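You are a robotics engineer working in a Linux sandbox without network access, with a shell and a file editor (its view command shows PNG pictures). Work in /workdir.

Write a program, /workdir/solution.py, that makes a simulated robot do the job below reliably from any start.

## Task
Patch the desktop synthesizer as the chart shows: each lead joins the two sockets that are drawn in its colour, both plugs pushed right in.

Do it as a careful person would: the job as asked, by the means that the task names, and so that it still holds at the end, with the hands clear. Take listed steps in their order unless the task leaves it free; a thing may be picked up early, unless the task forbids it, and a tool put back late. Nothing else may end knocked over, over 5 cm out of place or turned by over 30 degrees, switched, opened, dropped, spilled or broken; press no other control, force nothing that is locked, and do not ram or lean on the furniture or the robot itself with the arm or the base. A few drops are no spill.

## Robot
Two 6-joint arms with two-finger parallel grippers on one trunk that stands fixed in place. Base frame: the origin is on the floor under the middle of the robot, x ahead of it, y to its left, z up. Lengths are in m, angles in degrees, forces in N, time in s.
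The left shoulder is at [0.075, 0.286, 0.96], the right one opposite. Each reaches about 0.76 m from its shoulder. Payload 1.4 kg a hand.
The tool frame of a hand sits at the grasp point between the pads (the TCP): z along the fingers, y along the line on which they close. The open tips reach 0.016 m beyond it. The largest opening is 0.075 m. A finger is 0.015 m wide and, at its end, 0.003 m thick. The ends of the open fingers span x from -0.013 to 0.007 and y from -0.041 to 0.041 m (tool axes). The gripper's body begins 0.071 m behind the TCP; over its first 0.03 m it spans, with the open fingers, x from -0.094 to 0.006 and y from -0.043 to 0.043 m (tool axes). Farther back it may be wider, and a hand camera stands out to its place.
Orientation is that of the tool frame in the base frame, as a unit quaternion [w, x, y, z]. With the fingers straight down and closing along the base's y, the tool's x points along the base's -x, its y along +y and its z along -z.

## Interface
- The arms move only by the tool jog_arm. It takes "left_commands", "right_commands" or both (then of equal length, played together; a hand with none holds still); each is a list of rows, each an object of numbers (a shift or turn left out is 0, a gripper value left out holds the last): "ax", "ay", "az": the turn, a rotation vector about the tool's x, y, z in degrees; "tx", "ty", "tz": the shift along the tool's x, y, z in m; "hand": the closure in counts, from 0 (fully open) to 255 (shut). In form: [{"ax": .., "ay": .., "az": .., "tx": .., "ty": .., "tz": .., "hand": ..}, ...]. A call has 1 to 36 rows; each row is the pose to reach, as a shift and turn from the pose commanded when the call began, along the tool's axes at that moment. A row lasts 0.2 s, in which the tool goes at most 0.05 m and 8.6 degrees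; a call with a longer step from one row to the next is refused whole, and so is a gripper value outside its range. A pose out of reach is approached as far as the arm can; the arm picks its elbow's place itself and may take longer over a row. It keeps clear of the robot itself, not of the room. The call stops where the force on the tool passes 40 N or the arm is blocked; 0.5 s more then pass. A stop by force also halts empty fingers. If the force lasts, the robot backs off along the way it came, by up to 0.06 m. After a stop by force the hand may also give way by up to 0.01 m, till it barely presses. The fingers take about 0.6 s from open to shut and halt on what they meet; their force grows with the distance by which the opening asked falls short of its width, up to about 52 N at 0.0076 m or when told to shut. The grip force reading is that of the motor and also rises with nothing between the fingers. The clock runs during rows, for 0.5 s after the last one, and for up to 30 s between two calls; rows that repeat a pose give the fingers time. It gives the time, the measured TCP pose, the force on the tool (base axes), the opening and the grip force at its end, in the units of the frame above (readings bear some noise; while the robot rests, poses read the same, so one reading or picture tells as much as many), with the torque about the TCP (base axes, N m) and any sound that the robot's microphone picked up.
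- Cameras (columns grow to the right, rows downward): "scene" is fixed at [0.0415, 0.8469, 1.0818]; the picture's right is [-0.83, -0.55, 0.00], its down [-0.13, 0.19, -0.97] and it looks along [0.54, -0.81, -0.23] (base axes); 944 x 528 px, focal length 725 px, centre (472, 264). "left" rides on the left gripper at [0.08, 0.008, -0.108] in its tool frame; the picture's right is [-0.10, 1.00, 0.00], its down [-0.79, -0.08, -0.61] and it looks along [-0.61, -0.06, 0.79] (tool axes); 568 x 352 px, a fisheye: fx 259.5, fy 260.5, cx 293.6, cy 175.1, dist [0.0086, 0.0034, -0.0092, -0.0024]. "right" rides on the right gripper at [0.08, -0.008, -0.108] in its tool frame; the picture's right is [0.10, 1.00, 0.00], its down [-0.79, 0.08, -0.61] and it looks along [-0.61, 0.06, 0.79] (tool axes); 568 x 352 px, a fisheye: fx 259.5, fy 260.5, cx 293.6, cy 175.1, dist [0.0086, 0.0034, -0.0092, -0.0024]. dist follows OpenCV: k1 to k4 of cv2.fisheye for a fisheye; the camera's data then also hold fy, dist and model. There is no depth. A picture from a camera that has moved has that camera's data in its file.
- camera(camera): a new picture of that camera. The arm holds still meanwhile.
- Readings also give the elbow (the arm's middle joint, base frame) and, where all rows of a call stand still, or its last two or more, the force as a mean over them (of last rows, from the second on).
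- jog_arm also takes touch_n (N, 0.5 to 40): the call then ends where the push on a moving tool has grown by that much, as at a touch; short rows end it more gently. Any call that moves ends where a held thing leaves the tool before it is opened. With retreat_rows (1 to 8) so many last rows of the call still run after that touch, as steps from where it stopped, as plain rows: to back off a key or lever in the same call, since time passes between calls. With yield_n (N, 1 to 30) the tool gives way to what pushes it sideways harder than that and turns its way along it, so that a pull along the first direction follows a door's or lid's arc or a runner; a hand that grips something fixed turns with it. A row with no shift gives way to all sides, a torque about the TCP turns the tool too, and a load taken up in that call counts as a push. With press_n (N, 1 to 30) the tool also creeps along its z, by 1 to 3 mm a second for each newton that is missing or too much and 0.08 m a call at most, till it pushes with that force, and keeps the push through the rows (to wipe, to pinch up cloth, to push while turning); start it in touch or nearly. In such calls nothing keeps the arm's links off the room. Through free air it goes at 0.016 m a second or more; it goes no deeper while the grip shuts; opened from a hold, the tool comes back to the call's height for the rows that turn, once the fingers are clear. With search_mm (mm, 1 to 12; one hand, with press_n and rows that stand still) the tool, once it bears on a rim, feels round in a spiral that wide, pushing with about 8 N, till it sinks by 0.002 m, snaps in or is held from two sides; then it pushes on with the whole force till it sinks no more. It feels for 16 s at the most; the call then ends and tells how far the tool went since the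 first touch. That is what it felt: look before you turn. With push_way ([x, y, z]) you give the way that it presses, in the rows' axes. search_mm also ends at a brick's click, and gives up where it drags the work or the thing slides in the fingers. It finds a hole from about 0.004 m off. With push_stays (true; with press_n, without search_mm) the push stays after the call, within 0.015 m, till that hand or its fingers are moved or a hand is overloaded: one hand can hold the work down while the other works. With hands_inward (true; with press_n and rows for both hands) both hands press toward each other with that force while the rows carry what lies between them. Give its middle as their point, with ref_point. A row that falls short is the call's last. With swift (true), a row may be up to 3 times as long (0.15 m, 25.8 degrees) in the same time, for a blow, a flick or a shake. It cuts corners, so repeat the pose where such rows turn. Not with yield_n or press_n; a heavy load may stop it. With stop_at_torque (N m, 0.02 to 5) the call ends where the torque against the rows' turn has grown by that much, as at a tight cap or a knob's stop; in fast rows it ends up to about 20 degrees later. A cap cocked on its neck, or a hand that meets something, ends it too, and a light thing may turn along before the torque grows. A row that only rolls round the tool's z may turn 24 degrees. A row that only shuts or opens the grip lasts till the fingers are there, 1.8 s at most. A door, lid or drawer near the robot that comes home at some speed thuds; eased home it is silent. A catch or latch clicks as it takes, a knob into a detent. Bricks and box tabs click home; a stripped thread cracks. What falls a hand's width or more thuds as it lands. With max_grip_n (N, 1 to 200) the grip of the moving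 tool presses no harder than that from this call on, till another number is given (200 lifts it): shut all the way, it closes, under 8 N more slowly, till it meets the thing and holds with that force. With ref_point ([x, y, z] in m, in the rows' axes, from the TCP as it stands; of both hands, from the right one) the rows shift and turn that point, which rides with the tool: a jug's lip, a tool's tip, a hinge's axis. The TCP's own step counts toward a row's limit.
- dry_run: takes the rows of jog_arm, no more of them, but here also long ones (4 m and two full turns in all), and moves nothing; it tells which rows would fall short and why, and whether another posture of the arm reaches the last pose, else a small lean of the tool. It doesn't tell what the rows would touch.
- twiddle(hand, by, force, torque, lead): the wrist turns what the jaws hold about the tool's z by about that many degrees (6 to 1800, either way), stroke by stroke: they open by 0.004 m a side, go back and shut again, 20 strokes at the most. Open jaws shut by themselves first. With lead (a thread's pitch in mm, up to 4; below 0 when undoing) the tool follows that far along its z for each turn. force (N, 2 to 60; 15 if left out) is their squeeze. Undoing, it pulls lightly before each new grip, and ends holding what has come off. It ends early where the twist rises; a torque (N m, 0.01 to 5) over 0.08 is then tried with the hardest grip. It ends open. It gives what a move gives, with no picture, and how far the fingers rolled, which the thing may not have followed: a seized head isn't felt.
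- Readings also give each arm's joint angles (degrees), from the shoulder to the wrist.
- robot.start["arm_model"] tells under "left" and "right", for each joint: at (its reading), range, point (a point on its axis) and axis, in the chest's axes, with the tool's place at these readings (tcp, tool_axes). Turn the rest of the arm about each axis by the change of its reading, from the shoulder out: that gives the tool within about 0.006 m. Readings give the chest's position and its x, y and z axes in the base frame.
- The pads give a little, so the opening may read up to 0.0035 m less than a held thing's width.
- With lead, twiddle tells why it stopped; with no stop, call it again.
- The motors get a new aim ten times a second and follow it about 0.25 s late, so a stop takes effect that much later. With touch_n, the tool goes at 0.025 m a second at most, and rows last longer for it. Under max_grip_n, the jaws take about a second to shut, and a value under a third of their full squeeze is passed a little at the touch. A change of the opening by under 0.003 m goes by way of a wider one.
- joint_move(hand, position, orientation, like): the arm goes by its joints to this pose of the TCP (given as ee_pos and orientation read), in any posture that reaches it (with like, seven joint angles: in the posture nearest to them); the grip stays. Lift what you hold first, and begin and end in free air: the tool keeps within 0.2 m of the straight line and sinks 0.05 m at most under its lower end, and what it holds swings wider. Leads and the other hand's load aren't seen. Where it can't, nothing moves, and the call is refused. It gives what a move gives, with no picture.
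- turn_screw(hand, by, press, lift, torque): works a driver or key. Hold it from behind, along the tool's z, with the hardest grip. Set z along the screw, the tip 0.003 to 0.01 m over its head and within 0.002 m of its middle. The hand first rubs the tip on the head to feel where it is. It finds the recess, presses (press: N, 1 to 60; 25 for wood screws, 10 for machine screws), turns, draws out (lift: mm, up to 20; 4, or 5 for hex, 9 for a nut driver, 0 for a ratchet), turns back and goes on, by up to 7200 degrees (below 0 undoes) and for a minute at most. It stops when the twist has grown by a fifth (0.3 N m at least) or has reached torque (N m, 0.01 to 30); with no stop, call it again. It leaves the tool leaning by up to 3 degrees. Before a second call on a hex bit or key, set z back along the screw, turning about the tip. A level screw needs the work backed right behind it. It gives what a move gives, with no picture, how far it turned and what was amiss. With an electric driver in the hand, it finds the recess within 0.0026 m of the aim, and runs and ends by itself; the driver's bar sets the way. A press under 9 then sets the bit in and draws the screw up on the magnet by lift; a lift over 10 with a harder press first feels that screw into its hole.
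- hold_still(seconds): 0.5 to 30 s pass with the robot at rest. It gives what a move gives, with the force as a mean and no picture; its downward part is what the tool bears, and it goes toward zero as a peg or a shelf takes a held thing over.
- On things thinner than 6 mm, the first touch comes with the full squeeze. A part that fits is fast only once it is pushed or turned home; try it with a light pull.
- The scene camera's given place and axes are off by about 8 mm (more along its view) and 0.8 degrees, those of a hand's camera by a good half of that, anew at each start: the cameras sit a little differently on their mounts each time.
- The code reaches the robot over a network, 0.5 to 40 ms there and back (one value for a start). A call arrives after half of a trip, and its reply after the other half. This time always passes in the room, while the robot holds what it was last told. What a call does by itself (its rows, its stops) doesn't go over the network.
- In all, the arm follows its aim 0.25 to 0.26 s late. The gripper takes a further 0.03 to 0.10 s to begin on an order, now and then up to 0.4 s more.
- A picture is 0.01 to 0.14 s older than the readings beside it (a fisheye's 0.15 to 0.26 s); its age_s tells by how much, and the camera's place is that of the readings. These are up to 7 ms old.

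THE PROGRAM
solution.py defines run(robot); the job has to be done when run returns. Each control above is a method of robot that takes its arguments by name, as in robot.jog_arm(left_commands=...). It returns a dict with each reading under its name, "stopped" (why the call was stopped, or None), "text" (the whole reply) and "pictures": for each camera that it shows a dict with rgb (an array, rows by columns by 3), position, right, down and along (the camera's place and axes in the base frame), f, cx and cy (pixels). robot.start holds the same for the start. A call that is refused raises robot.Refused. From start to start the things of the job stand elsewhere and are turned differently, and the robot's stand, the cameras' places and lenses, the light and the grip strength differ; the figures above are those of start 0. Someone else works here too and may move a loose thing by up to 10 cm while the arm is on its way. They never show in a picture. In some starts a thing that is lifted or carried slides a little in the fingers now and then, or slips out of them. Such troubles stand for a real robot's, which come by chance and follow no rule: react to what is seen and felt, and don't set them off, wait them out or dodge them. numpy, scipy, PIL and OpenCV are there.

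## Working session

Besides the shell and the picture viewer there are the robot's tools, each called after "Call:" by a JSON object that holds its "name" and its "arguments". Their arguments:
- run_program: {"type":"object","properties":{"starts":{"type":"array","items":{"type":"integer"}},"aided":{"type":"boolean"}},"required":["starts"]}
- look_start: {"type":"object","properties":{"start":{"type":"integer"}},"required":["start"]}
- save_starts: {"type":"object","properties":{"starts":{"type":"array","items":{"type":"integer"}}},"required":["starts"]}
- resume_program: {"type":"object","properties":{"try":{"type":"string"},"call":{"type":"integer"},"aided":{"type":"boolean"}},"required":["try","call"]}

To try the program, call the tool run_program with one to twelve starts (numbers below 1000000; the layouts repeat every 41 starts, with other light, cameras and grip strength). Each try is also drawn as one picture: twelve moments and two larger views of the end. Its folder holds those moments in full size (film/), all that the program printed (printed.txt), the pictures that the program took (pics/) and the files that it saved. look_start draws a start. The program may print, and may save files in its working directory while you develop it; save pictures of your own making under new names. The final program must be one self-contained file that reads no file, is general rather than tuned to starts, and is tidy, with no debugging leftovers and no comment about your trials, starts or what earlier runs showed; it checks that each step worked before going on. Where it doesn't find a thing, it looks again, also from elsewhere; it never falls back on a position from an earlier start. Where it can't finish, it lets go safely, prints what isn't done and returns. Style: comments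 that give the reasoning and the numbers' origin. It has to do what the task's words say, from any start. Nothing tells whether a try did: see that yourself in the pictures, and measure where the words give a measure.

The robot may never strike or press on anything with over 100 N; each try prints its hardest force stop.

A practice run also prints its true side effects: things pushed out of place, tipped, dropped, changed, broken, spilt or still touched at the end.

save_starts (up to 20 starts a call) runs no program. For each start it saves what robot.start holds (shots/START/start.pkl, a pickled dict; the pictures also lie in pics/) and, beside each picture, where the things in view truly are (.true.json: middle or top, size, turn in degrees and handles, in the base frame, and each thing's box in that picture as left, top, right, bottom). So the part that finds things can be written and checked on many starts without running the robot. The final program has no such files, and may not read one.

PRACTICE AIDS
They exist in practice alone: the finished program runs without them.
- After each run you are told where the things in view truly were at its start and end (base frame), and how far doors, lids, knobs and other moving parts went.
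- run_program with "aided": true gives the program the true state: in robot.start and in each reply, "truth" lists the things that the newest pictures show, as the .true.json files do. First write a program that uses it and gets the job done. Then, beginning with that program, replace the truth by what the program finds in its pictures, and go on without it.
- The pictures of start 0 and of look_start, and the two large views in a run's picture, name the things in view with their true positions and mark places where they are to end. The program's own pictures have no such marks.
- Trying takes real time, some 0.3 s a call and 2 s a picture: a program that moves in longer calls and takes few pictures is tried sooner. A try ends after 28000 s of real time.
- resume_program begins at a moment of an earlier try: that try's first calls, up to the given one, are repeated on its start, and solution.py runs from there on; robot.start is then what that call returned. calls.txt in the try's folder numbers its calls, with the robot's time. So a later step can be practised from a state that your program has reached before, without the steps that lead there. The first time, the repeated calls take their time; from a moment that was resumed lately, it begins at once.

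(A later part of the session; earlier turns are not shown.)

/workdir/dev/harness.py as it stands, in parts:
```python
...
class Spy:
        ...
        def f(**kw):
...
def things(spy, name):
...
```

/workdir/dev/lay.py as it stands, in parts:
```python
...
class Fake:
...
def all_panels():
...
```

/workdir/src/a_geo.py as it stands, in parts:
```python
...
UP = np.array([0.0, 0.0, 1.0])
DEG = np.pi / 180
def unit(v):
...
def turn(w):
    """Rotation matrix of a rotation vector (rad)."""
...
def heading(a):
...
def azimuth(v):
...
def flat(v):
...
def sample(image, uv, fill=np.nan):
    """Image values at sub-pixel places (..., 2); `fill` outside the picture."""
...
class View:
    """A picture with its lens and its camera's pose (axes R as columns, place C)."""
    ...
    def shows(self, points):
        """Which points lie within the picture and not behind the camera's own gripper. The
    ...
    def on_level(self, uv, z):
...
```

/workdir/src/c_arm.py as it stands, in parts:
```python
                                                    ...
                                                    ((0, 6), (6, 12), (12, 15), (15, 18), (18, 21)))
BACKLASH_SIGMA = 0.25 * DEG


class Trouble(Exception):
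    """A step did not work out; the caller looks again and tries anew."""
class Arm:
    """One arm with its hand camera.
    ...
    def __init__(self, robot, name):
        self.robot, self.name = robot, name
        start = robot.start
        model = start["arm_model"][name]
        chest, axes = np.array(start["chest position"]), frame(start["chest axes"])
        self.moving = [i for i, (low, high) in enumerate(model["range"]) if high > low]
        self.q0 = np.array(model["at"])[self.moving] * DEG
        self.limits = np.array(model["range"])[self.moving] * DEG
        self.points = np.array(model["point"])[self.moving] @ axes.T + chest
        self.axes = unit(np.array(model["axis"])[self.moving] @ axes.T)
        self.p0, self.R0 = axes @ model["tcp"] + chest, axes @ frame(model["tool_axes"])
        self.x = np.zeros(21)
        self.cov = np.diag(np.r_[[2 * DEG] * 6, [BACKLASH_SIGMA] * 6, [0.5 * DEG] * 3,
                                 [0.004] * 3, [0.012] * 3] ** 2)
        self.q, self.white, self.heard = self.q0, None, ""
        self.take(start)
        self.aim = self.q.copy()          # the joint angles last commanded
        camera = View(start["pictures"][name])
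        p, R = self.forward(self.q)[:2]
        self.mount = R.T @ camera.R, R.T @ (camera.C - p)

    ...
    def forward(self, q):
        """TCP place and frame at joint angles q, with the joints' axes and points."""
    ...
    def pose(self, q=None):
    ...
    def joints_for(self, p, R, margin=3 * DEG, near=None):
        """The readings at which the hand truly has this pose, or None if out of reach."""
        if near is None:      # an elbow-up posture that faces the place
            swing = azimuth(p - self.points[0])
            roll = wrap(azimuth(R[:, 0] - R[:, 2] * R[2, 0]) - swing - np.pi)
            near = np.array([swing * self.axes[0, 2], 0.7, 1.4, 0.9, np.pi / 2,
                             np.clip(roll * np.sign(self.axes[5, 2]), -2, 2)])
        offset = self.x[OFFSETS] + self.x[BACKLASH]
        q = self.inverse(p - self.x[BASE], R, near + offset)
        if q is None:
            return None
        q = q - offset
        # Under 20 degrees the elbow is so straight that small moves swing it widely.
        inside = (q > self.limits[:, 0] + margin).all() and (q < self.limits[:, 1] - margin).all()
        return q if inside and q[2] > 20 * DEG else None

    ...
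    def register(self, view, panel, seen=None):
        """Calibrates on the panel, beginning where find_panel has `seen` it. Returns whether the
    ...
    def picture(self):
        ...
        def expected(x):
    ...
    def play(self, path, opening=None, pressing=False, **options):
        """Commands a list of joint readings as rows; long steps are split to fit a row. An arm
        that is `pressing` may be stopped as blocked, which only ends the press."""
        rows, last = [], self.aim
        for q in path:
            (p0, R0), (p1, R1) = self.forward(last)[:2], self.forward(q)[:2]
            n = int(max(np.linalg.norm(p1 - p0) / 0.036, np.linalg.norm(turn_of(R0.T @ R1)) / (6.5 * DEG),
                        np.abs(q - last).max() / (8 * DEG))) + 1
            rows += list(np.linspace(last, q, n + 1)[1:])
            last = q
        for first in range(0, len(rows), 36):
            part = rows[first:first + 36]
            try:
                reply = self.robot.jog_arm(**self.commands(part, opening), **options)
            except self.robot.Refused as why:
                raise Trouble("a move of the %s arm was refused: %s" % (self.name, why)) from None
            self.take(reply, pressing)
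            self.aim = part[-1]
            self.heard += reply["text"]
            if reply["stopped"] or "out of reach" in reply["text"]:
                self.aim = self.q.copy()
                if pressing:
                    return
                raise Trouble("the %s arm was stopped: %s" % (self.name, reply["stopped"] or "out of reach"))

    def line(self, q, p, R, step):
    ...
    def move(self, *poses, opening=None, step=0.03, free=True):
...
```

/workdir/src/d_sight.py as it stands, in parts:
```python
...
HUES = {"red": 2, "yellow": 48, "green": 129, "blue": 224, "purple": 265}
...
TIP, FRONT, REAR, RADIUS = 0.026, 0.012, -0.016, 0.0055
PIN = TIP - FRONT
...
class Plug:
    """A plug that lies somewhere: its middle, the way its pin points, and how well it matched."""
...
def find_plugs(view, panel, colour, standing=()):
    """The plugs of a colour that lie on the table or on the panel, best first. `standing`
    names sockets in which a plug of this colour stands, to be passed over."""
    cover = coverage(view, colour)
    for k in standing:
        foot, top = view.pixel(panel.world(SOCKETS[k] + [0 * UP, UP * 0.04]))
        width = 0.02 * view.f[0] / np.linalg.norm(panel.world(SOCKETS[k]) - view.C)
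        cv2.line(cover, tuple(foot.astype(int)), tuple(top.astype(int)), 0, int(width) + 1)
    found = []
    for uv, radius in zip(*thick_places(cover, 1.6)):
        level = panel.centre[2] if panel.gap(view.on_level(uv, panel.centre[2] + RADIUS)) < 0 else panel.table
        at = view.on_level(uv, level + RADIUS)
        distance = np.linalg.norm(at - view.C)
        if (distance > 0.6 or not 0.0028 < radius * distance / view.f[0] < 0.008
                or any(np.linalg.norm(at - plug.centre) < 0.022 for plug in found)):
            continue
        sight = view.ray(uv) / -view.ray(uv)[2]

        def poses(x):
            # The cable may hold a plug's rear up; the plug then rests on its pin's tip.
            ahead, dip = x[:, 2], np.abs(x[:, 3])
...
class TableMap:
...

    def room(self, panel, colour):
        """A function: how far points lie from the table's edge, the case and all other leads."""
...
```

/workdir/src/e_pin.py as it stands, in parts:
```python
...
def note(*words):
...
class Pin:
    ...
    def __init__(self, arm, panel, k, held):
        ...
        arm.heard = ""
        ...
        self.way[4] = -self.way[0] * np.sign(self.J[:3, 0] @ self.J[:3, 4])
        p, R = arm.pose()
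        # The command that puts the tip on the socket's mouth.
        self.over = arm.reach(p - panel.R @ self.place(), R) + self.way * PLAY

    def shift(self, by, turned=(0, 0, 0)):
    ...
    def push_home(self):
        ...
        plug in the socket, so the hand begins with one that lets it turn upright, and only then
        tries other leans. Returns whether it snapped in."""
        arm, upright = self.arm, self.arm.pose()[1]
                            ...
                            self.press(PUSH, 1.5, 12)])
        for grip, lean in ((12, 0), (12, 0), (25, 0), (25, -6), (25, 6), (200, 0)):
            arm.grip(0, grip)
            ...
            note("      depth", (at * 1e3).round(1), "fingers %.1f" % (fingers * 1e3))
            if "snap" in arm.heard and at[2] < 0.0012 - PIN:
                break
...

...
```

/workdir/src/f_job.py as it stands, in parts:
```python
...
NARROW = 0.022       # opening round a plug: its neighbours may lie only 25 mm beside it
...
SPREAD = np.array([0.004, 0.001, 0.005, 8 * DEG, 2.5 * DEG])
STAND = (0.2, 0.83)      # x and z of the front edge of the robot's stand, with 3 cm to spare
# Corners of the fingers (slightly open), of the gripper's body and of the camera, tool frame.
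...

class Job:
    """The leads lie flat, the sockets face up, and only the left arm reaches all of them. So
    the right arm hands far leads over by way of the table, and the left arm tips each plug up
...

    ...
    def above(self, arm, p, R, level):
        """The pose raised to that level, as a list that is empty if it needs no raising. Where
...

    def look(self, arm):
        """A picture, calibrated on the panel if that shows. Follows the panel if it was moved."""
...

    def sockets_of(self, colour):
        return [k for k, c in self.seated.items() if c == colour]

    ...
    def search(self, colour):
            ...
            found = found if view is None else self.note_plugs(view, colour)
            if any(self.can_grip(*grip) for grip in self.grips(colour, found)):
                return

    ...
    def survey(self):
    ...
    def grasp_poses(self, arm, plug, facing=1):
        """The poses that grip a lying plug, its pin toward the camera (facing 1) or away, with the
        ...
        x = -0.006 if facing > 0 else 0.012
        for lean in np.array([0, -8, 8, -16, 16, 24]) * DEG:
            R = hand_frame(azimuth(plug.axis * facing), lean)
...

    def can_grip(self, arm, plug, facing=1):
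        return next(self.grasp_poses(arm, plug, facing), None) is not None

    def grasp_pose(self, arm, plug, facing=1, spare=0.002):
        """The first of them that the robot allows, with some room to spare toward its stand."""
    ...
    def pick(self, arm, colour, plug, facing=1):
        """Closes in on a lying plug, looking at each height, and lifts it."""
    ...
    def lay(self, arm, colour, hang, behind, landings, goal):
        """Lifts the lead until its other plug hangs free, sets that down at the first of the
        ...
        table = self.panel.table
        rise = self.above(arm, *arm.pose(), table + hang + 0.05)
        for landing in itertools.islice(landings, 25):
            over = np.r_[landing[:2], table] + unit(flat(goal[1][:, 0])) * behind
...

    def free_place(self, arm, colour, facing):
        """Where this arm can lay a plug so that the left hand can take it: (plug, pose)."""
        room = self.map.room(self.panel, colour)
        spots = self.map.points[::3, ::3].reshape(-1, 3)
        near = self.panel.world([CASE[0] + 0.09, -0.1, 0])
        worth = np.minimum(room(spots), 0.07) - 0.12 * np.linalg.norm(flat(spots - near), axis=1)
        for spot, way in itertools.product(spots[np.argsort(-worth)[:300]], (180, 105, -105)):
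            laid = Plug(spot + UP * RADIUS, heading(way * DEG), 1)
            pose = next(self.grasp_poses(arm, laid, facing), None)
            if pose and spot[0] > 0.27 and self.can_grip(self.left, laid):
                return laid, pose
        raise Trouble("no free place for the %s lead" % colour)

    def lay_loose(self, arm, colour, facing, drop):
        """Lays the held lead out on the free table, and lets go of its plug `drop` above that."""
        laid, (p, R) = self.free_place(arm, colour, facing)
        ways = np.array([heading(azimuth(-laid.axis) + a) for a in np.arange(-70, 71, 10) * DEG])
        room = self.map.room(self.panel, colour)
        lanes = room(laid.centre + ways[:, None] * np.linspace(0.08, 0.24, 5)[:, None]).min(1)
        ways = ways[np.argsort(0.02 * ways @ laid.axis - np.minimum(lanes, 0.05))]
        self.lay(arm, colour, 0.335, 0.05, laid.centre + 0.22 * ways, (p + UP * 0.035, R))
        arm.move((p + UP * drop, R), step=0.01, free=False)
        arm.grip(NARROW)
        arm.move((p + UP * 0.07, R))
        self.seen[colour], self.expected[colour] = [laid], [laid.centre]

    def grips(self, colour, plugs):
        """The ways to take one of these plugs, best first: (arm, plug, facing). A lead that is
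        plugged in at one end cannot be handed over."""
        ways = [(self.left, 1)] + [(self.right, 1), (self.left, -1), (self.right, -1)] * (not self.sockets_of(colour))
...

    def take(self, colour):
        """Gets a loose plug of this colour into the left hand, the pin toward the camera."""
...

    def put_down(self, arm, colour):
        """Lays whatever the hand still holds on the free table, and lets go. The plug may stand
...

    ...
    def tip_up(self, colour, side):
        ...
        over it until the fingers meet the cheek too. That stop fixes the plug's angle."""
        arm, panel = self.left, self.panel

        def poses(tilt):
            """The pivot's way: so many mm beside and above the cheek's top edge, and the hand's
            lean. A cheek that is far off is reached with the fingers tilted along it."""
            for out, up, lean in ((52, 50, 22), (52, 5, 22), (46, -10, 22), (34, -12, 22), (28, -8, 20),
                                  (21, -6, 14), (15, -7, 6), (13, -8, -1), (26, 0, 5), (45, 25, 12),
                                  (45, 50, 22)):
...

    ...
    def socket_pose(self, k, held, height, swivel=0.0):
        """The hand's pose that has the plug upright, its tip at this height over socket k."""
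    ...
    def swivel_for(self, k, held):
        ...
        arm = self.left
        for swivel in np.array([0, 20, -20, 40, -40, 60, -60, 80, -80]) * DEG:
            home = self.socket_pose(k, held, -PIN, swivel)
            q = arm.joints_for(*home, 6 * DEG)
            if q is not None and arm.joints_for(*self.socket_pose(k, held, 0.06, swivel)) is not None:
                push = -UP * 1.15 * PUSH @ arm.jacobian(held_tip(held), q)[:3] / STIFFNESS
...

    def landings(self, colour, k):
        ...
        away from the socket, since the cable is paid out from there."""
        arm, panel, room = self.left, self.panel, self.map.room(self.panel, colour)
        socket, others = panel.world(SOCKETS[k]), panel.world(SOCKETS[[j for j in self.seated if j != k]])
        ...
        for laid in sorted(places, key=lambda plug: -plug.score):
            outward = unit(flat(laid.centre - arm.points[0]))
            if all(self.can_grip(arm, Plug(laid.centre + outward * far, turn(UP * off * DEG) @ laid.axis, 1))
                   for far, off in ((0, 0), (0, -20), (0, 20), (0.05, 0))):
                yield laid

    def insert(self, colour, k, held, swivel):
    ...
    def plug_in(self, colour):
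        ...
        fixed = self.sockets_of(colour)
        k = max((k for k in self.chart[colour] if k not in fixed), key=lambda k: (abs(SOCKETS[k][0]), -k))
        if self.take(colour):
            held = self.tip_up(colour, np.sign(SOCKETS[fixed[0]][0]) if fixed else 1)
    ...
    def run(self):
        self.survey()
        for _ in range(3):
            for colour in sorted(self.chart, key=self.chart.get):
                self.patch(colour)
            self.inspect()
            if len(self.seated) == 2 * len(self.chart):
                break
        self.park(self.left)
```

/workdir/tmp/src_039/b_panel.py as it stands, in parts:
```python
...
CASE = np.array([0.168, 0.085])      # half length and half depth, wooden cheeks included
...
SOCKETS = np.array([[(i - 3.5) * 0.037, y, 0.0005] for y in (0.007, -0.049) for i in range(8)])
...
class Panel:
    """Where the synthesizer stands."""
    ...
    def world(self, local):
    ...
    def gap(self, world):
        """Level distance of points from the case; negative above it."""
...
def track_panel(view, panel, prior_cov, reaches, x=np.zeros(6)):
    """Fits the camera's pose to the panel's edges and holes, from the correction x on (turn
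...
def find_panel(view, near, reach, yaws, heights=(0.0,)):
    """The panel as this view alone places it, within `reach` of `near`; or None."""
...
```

View /workdir/tmp/a.png

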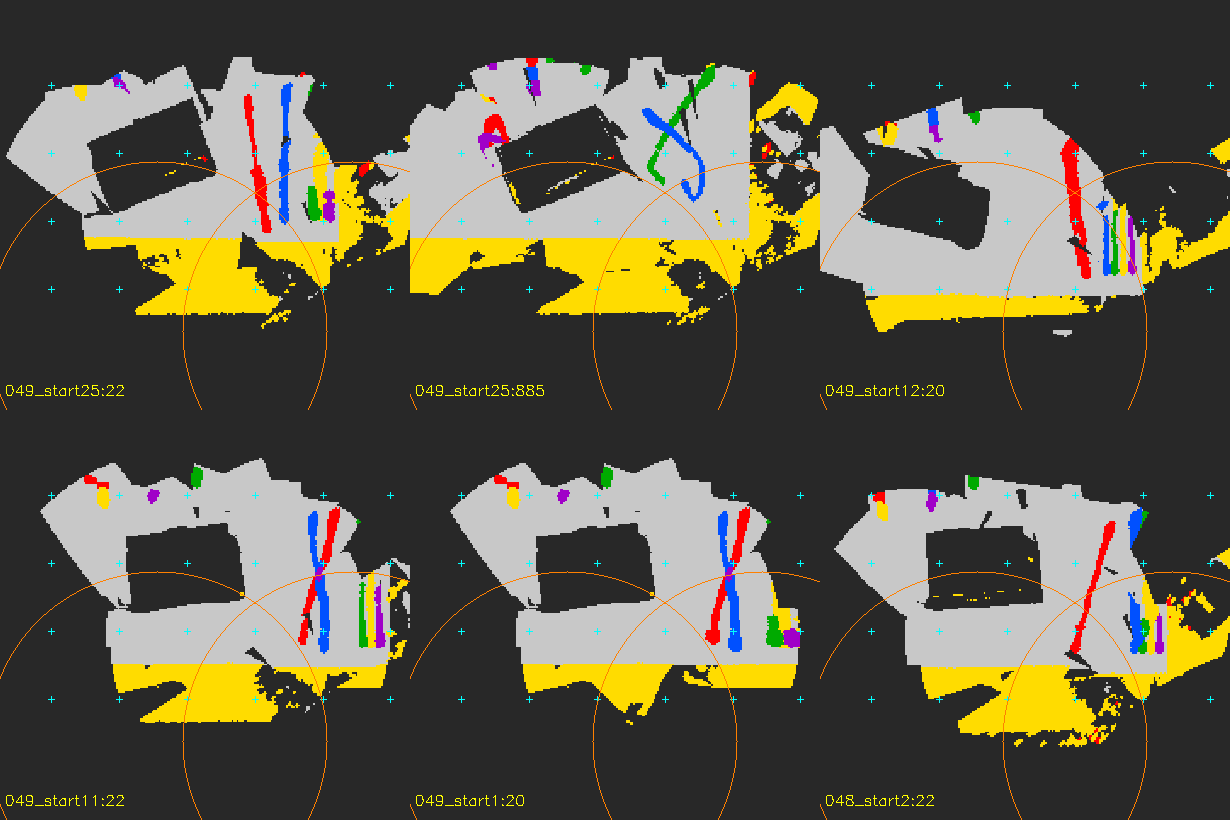

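```bash
cd /workdir; python3 - <<'EOF'
def edit(p,*pairs):
    s=open(p).read()
    for a,b in pairs:
        if isinstance(a,tuple):
            i=s.index(a[0]); j=s.index(a[1],i) if a[1] else len(s); s=s[:i]+b+s[j:]
        else:
            assert a in s,(p,a); s=s.replace(a,b)
    open(p,'w').write(s)
open('dev/ed.py','w').write('''def edit(p,*pairs):
    p='/workdir/'+p; s=open(p).read()
    for a,b in pairs:
        if isinstance(a,tuple):
            i=s.index(a[0]); j=s.index(a[1],i) if a[1] else len(s); s=s[:i]+b+s[j:]
        else:
            assert a in s,(p,a); s=s.replace(a,b)
    open(p,'w').write(s)
''')
edit('src/d_sight.py',
(("    def room(self, panel, colour):",None),'''    def room(self, panel, colour=None):
        """A function: how far points lie from the table's edge, the case, the chart and other
        things. With a colour, also from the leads of all other colours."""
        # Leads and specks of shadow are narrow; the floor, which may look yellow, is not.
        free = cv2.morphologyEx((self.label == self.BARE).astype(np.uint8), cv2.MORPH_CLOSE, np.ones((7, 7))) > 0
        if colour:
            free &= (self.label >= self.BARE) | (self.label == list(HUES).index(colour))
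        local = panel.local(self.points)
        chart = (local[..., 1] > CASE[1]) & (np.abs(local[..., 0]) < 0.26)
        free &= (panel.gap(self.points) > 0) & ~chart
        distance = cv2.distanceTransform(free.astype(np.uint8), cv2.DIST_L2, 5) * self.CELL
        return lambda points: sample(distance, (points - self.points[0, 0])[..., :2] / self.CELL, 0)
'''),
('''    """The plugs of a colour that lie on the table or on the panel, best first. `standing`
    names sockets in which a plug of this colour stands, to be passed over."""''','''    """The plugs of a colour that lie on the table, best first. `standing` names sockets in which
    a plug of this colour stands. That is passed over, and so is all that shows against the panel
    or behind it, where loops of cable and the chart's marks may look like plugs."""'''),
('''        level = panel.centre[2] if panel.gap(view.on_level(uv, panel.centre[2] + RADIUS)) < 0 else panel.table
        at = view.on_level(uv, level + RADIUS)
        distance = np.linalg.norm(at - view.C)
        if (distance > 0.6 or not 0.0028 < radius * distance / view.f[0] < 0.008
''','''        at = view.on_level(uv, panel.table + RADIUS)
        distance, (x, y, _) = np.linalg.norm(at - view.C), panel.local(at)
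        if panel.gap(view.on_level(uv, panel.centre[2])) < 0 or (abs(x) < CASE[0] and y > -CASE[1]):
            continue
        if (distance > 0.6 or not 0.0028 < radius * distance / view.f[0] < 0.008
'''))
edit('src/c_arm.py',
('''        # Under 20 degrees the elbow is so straight that small moves swing it widely.
''','''        # A nearly straight elbow swings widely for small moves, and its friction reads as force.
'''),
("return q if inside and q[2] > 20 * DEG else None","return q if inside and q[2] > 18 * DEG + 3 * margin else None"),
('''        self.cov = np.diag(np.r_[[2 * DEG] * 6, [BACKLASH_SIGMA] * 6, [0.5 * DEG] * 3,
                                 [0.004] * 3, [0.012] * 3] ** 2)
''','''        self.cov = UNCALIBRATED.copy()
'''),
('''BACKLASH_SIGMA = 0.25 * DEG
''','''BACKLASH_SIGMA = 0.25 * DEG
UNCALIBRATED = np.diag(np.r_[[2 * DEG] * 6, [BACKLASH_SIGMA] * 6, [0.5 * DEG] * 3, [0.004] * 3, [0.012] * 3] ** 2)
'''),
('''            if reply["stopped"] or "out of reach" in reply["text"]:
                self.aim = self.q.copy()
                if pressing:
                    return
                raise Trouble("the %s arm was stopped: %s" % (self.name, reply["stopped"] or "out of reach"))
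''','''            # A row on the way that fell short does no harm if the last one was reached.
            missed = np.linalg.norm(self.forward(self.aim)[0] - self.forward(self.q)[0])
            if reply["stopped"] or ("out of reach" in reply["text"] and (pressing or missed > 0.02)):
                self.aim = self.q.copy()
                if pressing:
                    return
                raise Trouble("the %s arm was stopped: %s" % (self.name, reply["stopped"] or "out of reach"))
'''))
edit('src/e_pin.py',
('''        tries other leans. Returns whether it snapped in."""''','''        tries other leans; these also squeeze out a cable that is caught under the plug's rim. The
        last push is always an upright one. Returns whether the plug snapped in."""'''),
("((12, 0), (12, 0), (25, 0), (25, -6), (25, 6), (200, 0))","((14, 0), (30, 0), (30, 7), (30, 0), (30, -7), (30, 0), (200, 0))"),
('''if "snap" in arm.heard and at[2] < 0.0012 - PIN:''','''if "snap" in arm.heard and lean == 0 and at[2] < 0.0012 - PIN:'''))
edit('src/f_job.py',
(("    def look(self, arm):","    def sockets_of("),'''    def follow_panel(self):
        """Asks the fixed camera whether the synthesizer has been moved, and follows it if so.
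        Returns whether that camera could tell."""
        scene = View(self.robot.camera(camera="scene")["pictures"]["scene"])
        share = track_panel(scene, self.panel, np.diag([1 * DEG] * 3 + [0.005] * 3) ** 2, (5, 4, 2.5))[2]
        note("   scene share", share)
        if share is not None and share > 0.5:
            return True
        return self.move_panel(find_panel(scene, self.panel.centre, 0.14, self.panel.yaw + NEAR_YAWS))

    def move_panel(self, seen):
        """Takes over a new place of the panel, unless it is within the error of a view."""
        if seen is not None and np.abs(seen.world(SOCKETS) - self.panel.world(SOCKETS))[:, :2].max() > 0.02:
            note("panel moved", seen.centre - self.panel.centre)
            self.panel = Panel(np.r_[seen.centre[:2], self.panel.centre[2]], seen.yaw)
        return seen is not None

    def look(self, arm):
        """A picture, calibrated on the panel if that shows. If it is not where it should be,
        either it was moved or the arm is in a posture that the calibration has not met yet."""
        view = arm.picture()
        view.on_panel = arm.register(view, self.panel)
        if view.on_panel is False:
            certain = self.follow_panel()
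            seen = find_panel(view, self.panel.centre, 0.07 if certain else 0.14, self.panel.yaw + NEAR_YAWS)
            if seen is not None:
                if not certain:
                    self.move_panel(seen)
                arm.cov = arm.cov + UNCALIBRATED / 4
                view.on_panel = arm.register(view, self.panel, seen)
        return view

'''),
('''STAND = (0.2''','''NEAR_YAWS = np.arange(-32, 33, 4) * DEG
STAND = (0.2'''),
('''            if any(self.can_grip(*grip) for grip in self.grips(colour, found)):
''','''            if any(self.can_grip(*grip, 0.012, 10 * DEG) for grip in self.grips(colour, found)):
'''),
("np.array([0, -8, 8, -16, 16, 24]) * DEG:","np.array([0, -8, 8, -16, 16, -24, 24]) * DEG:"),
('''    def can_grip(self, arm, plug, facing=1):
        return next(self.grasp_poses(arm, plug, facing), None) is not None
''','''    def can_grip(self, arm, plug, facing=1, off=0.0, turned=0.0):
        """Whether the arm could grip the plug even if it lay so much nearer, farther or turned."""
        outward = unit(flat(plug.centre - arm.points[0]))
        for far, angle in {(0, 0), (off, 0), (-min(off, 0.015), 0), (0, turned), (0, -turned)}:
            other = Plug(plug.centre + outward * far, turn(UP * angle) @ plug.axis, 1)
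            if next(self.grasp_poses(arm, other, facing), None) is None:
                return False
        return True
'''),
('''        rise = self.above(arm, *arm.pose(), table + hang + 0.05)
''','''        p, R = arm.pose()
        # Straight up from close by, the wrist would meet the robot's shoulder.
        rise = self.above(arm, np.r_[max(p[0], 0.35), p[1:]], R, table + hang + 0.05)
'''),
(("    def free_place(self","    def grips(self"),'''    def free_place(self, arm, colour, facing):
        """Where this arm can lay a plug so that the left hand can take it: (plug, pose). Once it
        is let go, the cable's twist turns it by up to 45 degrees, so there has to be room."""
        spots = self.map.points[::3, ::3].reshape(-1, 3)
        ground, room = self.map.room(self.panel)(spots), self.map.room(self.panel, colour)(spots)
        far = np.linalg.norm(flat(spots - self.left.points[0]), axis=1)
        worth = (np.minimum(ground, 0.08) + np.minimum(room, 0.045) + np.minimum(self.panel.gap(spots), 0.13) / 2
                 - 0.4 * np.maximum(far - 0.42, 0) - 0.6 * np.maximum(0.33 - spots[:, 0], 0) - 0.1 * np.abs(spots[:, 1]))
        spots = [spots[i] for i in np.argsort(-worth)[:400] if ground[i] > 0.04 and room[i] > 0.015]
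        for (off, turned), spot, way in itertools.product(((0.04, 45), (0.02, 20)), spots, (180, 150, -150)):
            laid = Plug(spot + UP * RADIUS, heading(way * DEG), 1)
            if self.can_grip(arm, laid, facing, 0.015) and self.can_grip(self.left, laid, 1, off, turned * DEG):
                return laid, next(self.grasp_poses(arm, laid, facing))
        raise Trouble("no free place for the %s lead" % colour)

    def lay_loose(self, arm, colour, facing, drop):
        """Lays the held lead out on the free table, and lets go of its plug `drop` above that."""
        laid, (p, R) = self.free_place(arm, colour, facing)
        ways = np.array([heading(azimuth(-laid.axis) + a) for a in np.arange(-70, 71, 10) * DEG])
        lanes = laid.centre + ways[:, None] * np.linspace(0.08, 0.28, 6)[:, None]
        ground, room = self.map.room(self.panel)(lanes).min(1), self.map.room(self.panel, colour)(lanes).mean(1)
        worth = 3 * np.minimum(ground, 0.06) + np.minimum(room, 0.04) - 0.03 * ways @ laid.axis
        self.lay(arm, colour, 0.335, 0.05, laid.centre + 0.22 * ways[np.argsort(-worth)], (p + UP * 0.035, R))
        arm.move((p + UP * drop, R), step=0.01, free=False)
        arm.grip(NARROW)
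        arm.move((p + UP * 0.07, R))
        self.seen[colour], self.expected[colour] = [laid], [laid.centre]

'''),
(("    def take(self, colour):","    def put_down("),'''    def choose_grip(self, colour):
        """The best grip that leaves room for what a closer look may show, after a search if need
        be. Failing that, a loose lead is tried with any grip that seems just possible."""
        for search, off in ((False, 0.012), (True, 0.012), (False, 0))[:2 if self.sockets_of(colour) else 3]:
            if search:
                self.search(colour)
            for grip in self.grips(colour, self.seen[colour]):
                if self.can_grip(*grip, off, 10 * DEG * (off > 0)) and self.grasp_pose(*grip, 0.002 + off / 2):
                    return grip
        return None

    def take(self, colour):
        """Gets a loose plug of this colour into the left hand, the pin toward the camera."""
        for _ in range(4):
            grip = self.choose_grip(colour)
            if grip is None:
                break
            arm, plug, facing = grip
            self.pick(arm, colour, plug, facing)
            if arm is self.left and facing == 1:
                return True
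            self.lay_loose(arm, colour, facing, -0.001)
        return False

'''),
('''            outward = unit(flat(laid.centre - arm.points[0]))
            if all(self.can_grip(arm, Plug(laid.centre + outward * far, turn(UP * off * DEG) @ laid.axis, 1))
                   for far, off in ((0, 0), (0, -20), (0, 20), (0.05, 0))):
                yield laid
''','''            if self.can_grip(self.left, laid, 1, 0.05, 20 * DEG):
                yield laid
'''),
("arm, panel, room = self.left, self.panel, self.map.room(self.panel, colour)","panel, room = self.panel, self.map.room(self.panel, colour)"),
("(13, -8, -1), (26, 0, 5), (45, 25, 12),","(13, -8, last), (26, 0, 5), (45, 25, 12),"),
('''        arm, panel = self.left, self.panel

        def poses(tilt):''','''        arm, panel = self.left, self.panel
        # A lead that is plugged in pulls on the plug's rear, which leaves it less upright.
        last = 0 if self.sockets_of(colour) else 3

        def poses(tilt):'''),
('''        for swivel in np.array([0, 20, -20, 40, -40, 60, -60, 80, -80]) * DEG:
            home = self.socket_pose(k, held, -PIN, swivel)
            q = arm.joints_for(*home, 6 * DEG)
''','''        swivels = np.array([0, 20, -20, 40, -40, 60, -60, 80, -80]) * DEG
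        for margin, swivel in itertools.product((7 * DEG, 4 * DEG), swivels):
            home = self.socket_pose(k, held, -PIN, swivel)
            q = arm.joints_for(*home, margin)
'''),
('''        k = max((k for k in self.chart[colour] if k not in fixed), key=lambda k: (abs(SOCKETS[k][0]), -k))
''','''        k = outermost([k for k in self.chart[colour] if k not in fixed])
'''),
('''class Job:
''','''def outermost(sockets):
    """The socket nearest to a cheek; of two in a column the rear one, which the other would hide."""
    return max(sockets, key=lambda k: (abs(SOCKETS[k][0]), -k))


class Job:
'''),
('''        self.survey()
        for _ in range(3):
            for colour in sorted(self.chart, key=self.chart.get):
''','''        self.survey()

        def turn_of_lead(colour):
            """The left half first, and each half from the middle outward: then no plug stands
            between a lead's first socket and its cheek."""
            k = outermost(self.chart[colour])
            return SOCKETS[k][0] > 0, abs(SOCKETS[k][0]), k

        for _ in range(3):
            for colour in sorted(self.chart, key=turn_of_lead):
'''))
EOF
cd dev; cat > t_reach3.py <<'EOF'
from lay import *
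arm=Arm(Fake(0),'left'); J=Job.__new__(Job)
for i,P in enumerate(all_panels()):
    J.panel=P; row=[]
    for m in (7,4):
      need=0
      for k in (0,1,4,5,6):
        for th in range(need,60,2):
            held=np.array([-.002,0,.02,th*DEG,0])
            if any(arm.joints_for(*J.socket_pose(k,held,-PIN,s*DEG),m*DEG) is not None and arm.joints_for(*J.socket_pose(k,held,.06,s*DEG)) is not None for s in (0,20,-20,40,-40)): need=th;break
      row.append(need)
    if row[0]>8: print(i,P.centre[:2].round(2),round(P.yaw/DEG),row,end=' | ')
EOF
python3 t_reach3.py; python3 - <<'EOF'
from lay import *
import time
print()
for i,P in enumerate(all_panels()):
    if i>25: print(i,P.centre[:2].round(2),round(P.yaw/DEG),end=' | ')
EOF
```

```text
2 [0.56 0.26] -86 [16, 16] | 4 [0.56 0.3 ] -101 [20, 20] | 7 [0.57 0.3 ] -72 [20, 20] | 8 [0.52 0.24] -75 [12, 12] | 9 [0.54 0.28] -87 [10, 10] | 11 [0.55 0.21] -81 [20, 20] | 12 [0.46 0.43] -103 [10, 10] | 14 [0.56 0.28] -102 [20, 20] | 16 [0.53 0.32] -107 [16, 16] | 17 [0.53 0.27] -95 [10, 10] | 21 [0.54 0.31] -78 [12, 12] | 23 [0.53 0.2 ] -77 [16, 16] | 25 [0.56 0.3 ] -67 [20, 20] | 27 [0.54 0.21] -87 [14, 14] | 29 [0.55 0.19] -84 [18, 18] | 30 [0.54 0.39] -71 [14, 14] | 31 [0.54 0.32] -79 [12, 12] | 33 [0.51 0.21] -78 [12, 12] | 34 [0.53 0.29] -114 [18, 18] | 40 [0.51 0.2 ] -74 [14, 14] | 
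26 [0.51 0.37] -67 | 27 [0.54 0.21] -87 | 28 [0.46 0.3 ] -96 | 29 [0.55 0.19] -84 | 30 [0.54 0.39] -71 | 31 [0.54 0.32] -79 | 32 [0.48 0.29] -93 | 33 [0.51 0.21] -78 | 34 [0.53 0.29] -114 | 35 [0.47 0.32] -95 | 36 [0.44 0.34] -94 | 37 [0.52 0.28] -82 | 38 [0.51 0.27] -72 | 39 [0.46 0.3 ] -79 | 40 [0.51 0.2 ] -74 | 
```

```bash
cd /workdir && wc -l src/*.py && cat dev/build.sh && cat dev/full.py && cat dev/q.sh
```

```text
  154 src/a_geo.py
  149 src/b_panel.py
  277 src/c_arm.py
  323 src/d_sight.py
  140 src/e_pin.py
  606 src/f_job.py
 1649 total
#!/bin/bash
# build.sh [experiment.py]: src parts (+ development harness) -> solution.py
cd /workdir
if [ -z "$1" ]; then cat src/[a-z]_*.py > solution.py; else cat src/[a-z]_*.py dev/harness.py dev/log.py "$@" > solution.py; fi
python3 -c "import ast;ast.parse(open('solution.py').read())"
def experiment(robot):
    instrument(robot,STEPS,('insert',))
    Job(robot).run()
#!/bin/bash
# q.sh RUN [first [count]]: one line for each step
for d in /workdir/runs/$1*; do echo "== $(basename $d)"; python3 /workdir/dev/brief.py $d | tail -n +${2:-1} | head -n ${3:-90} | cut -c1-${W:-330}; done
```

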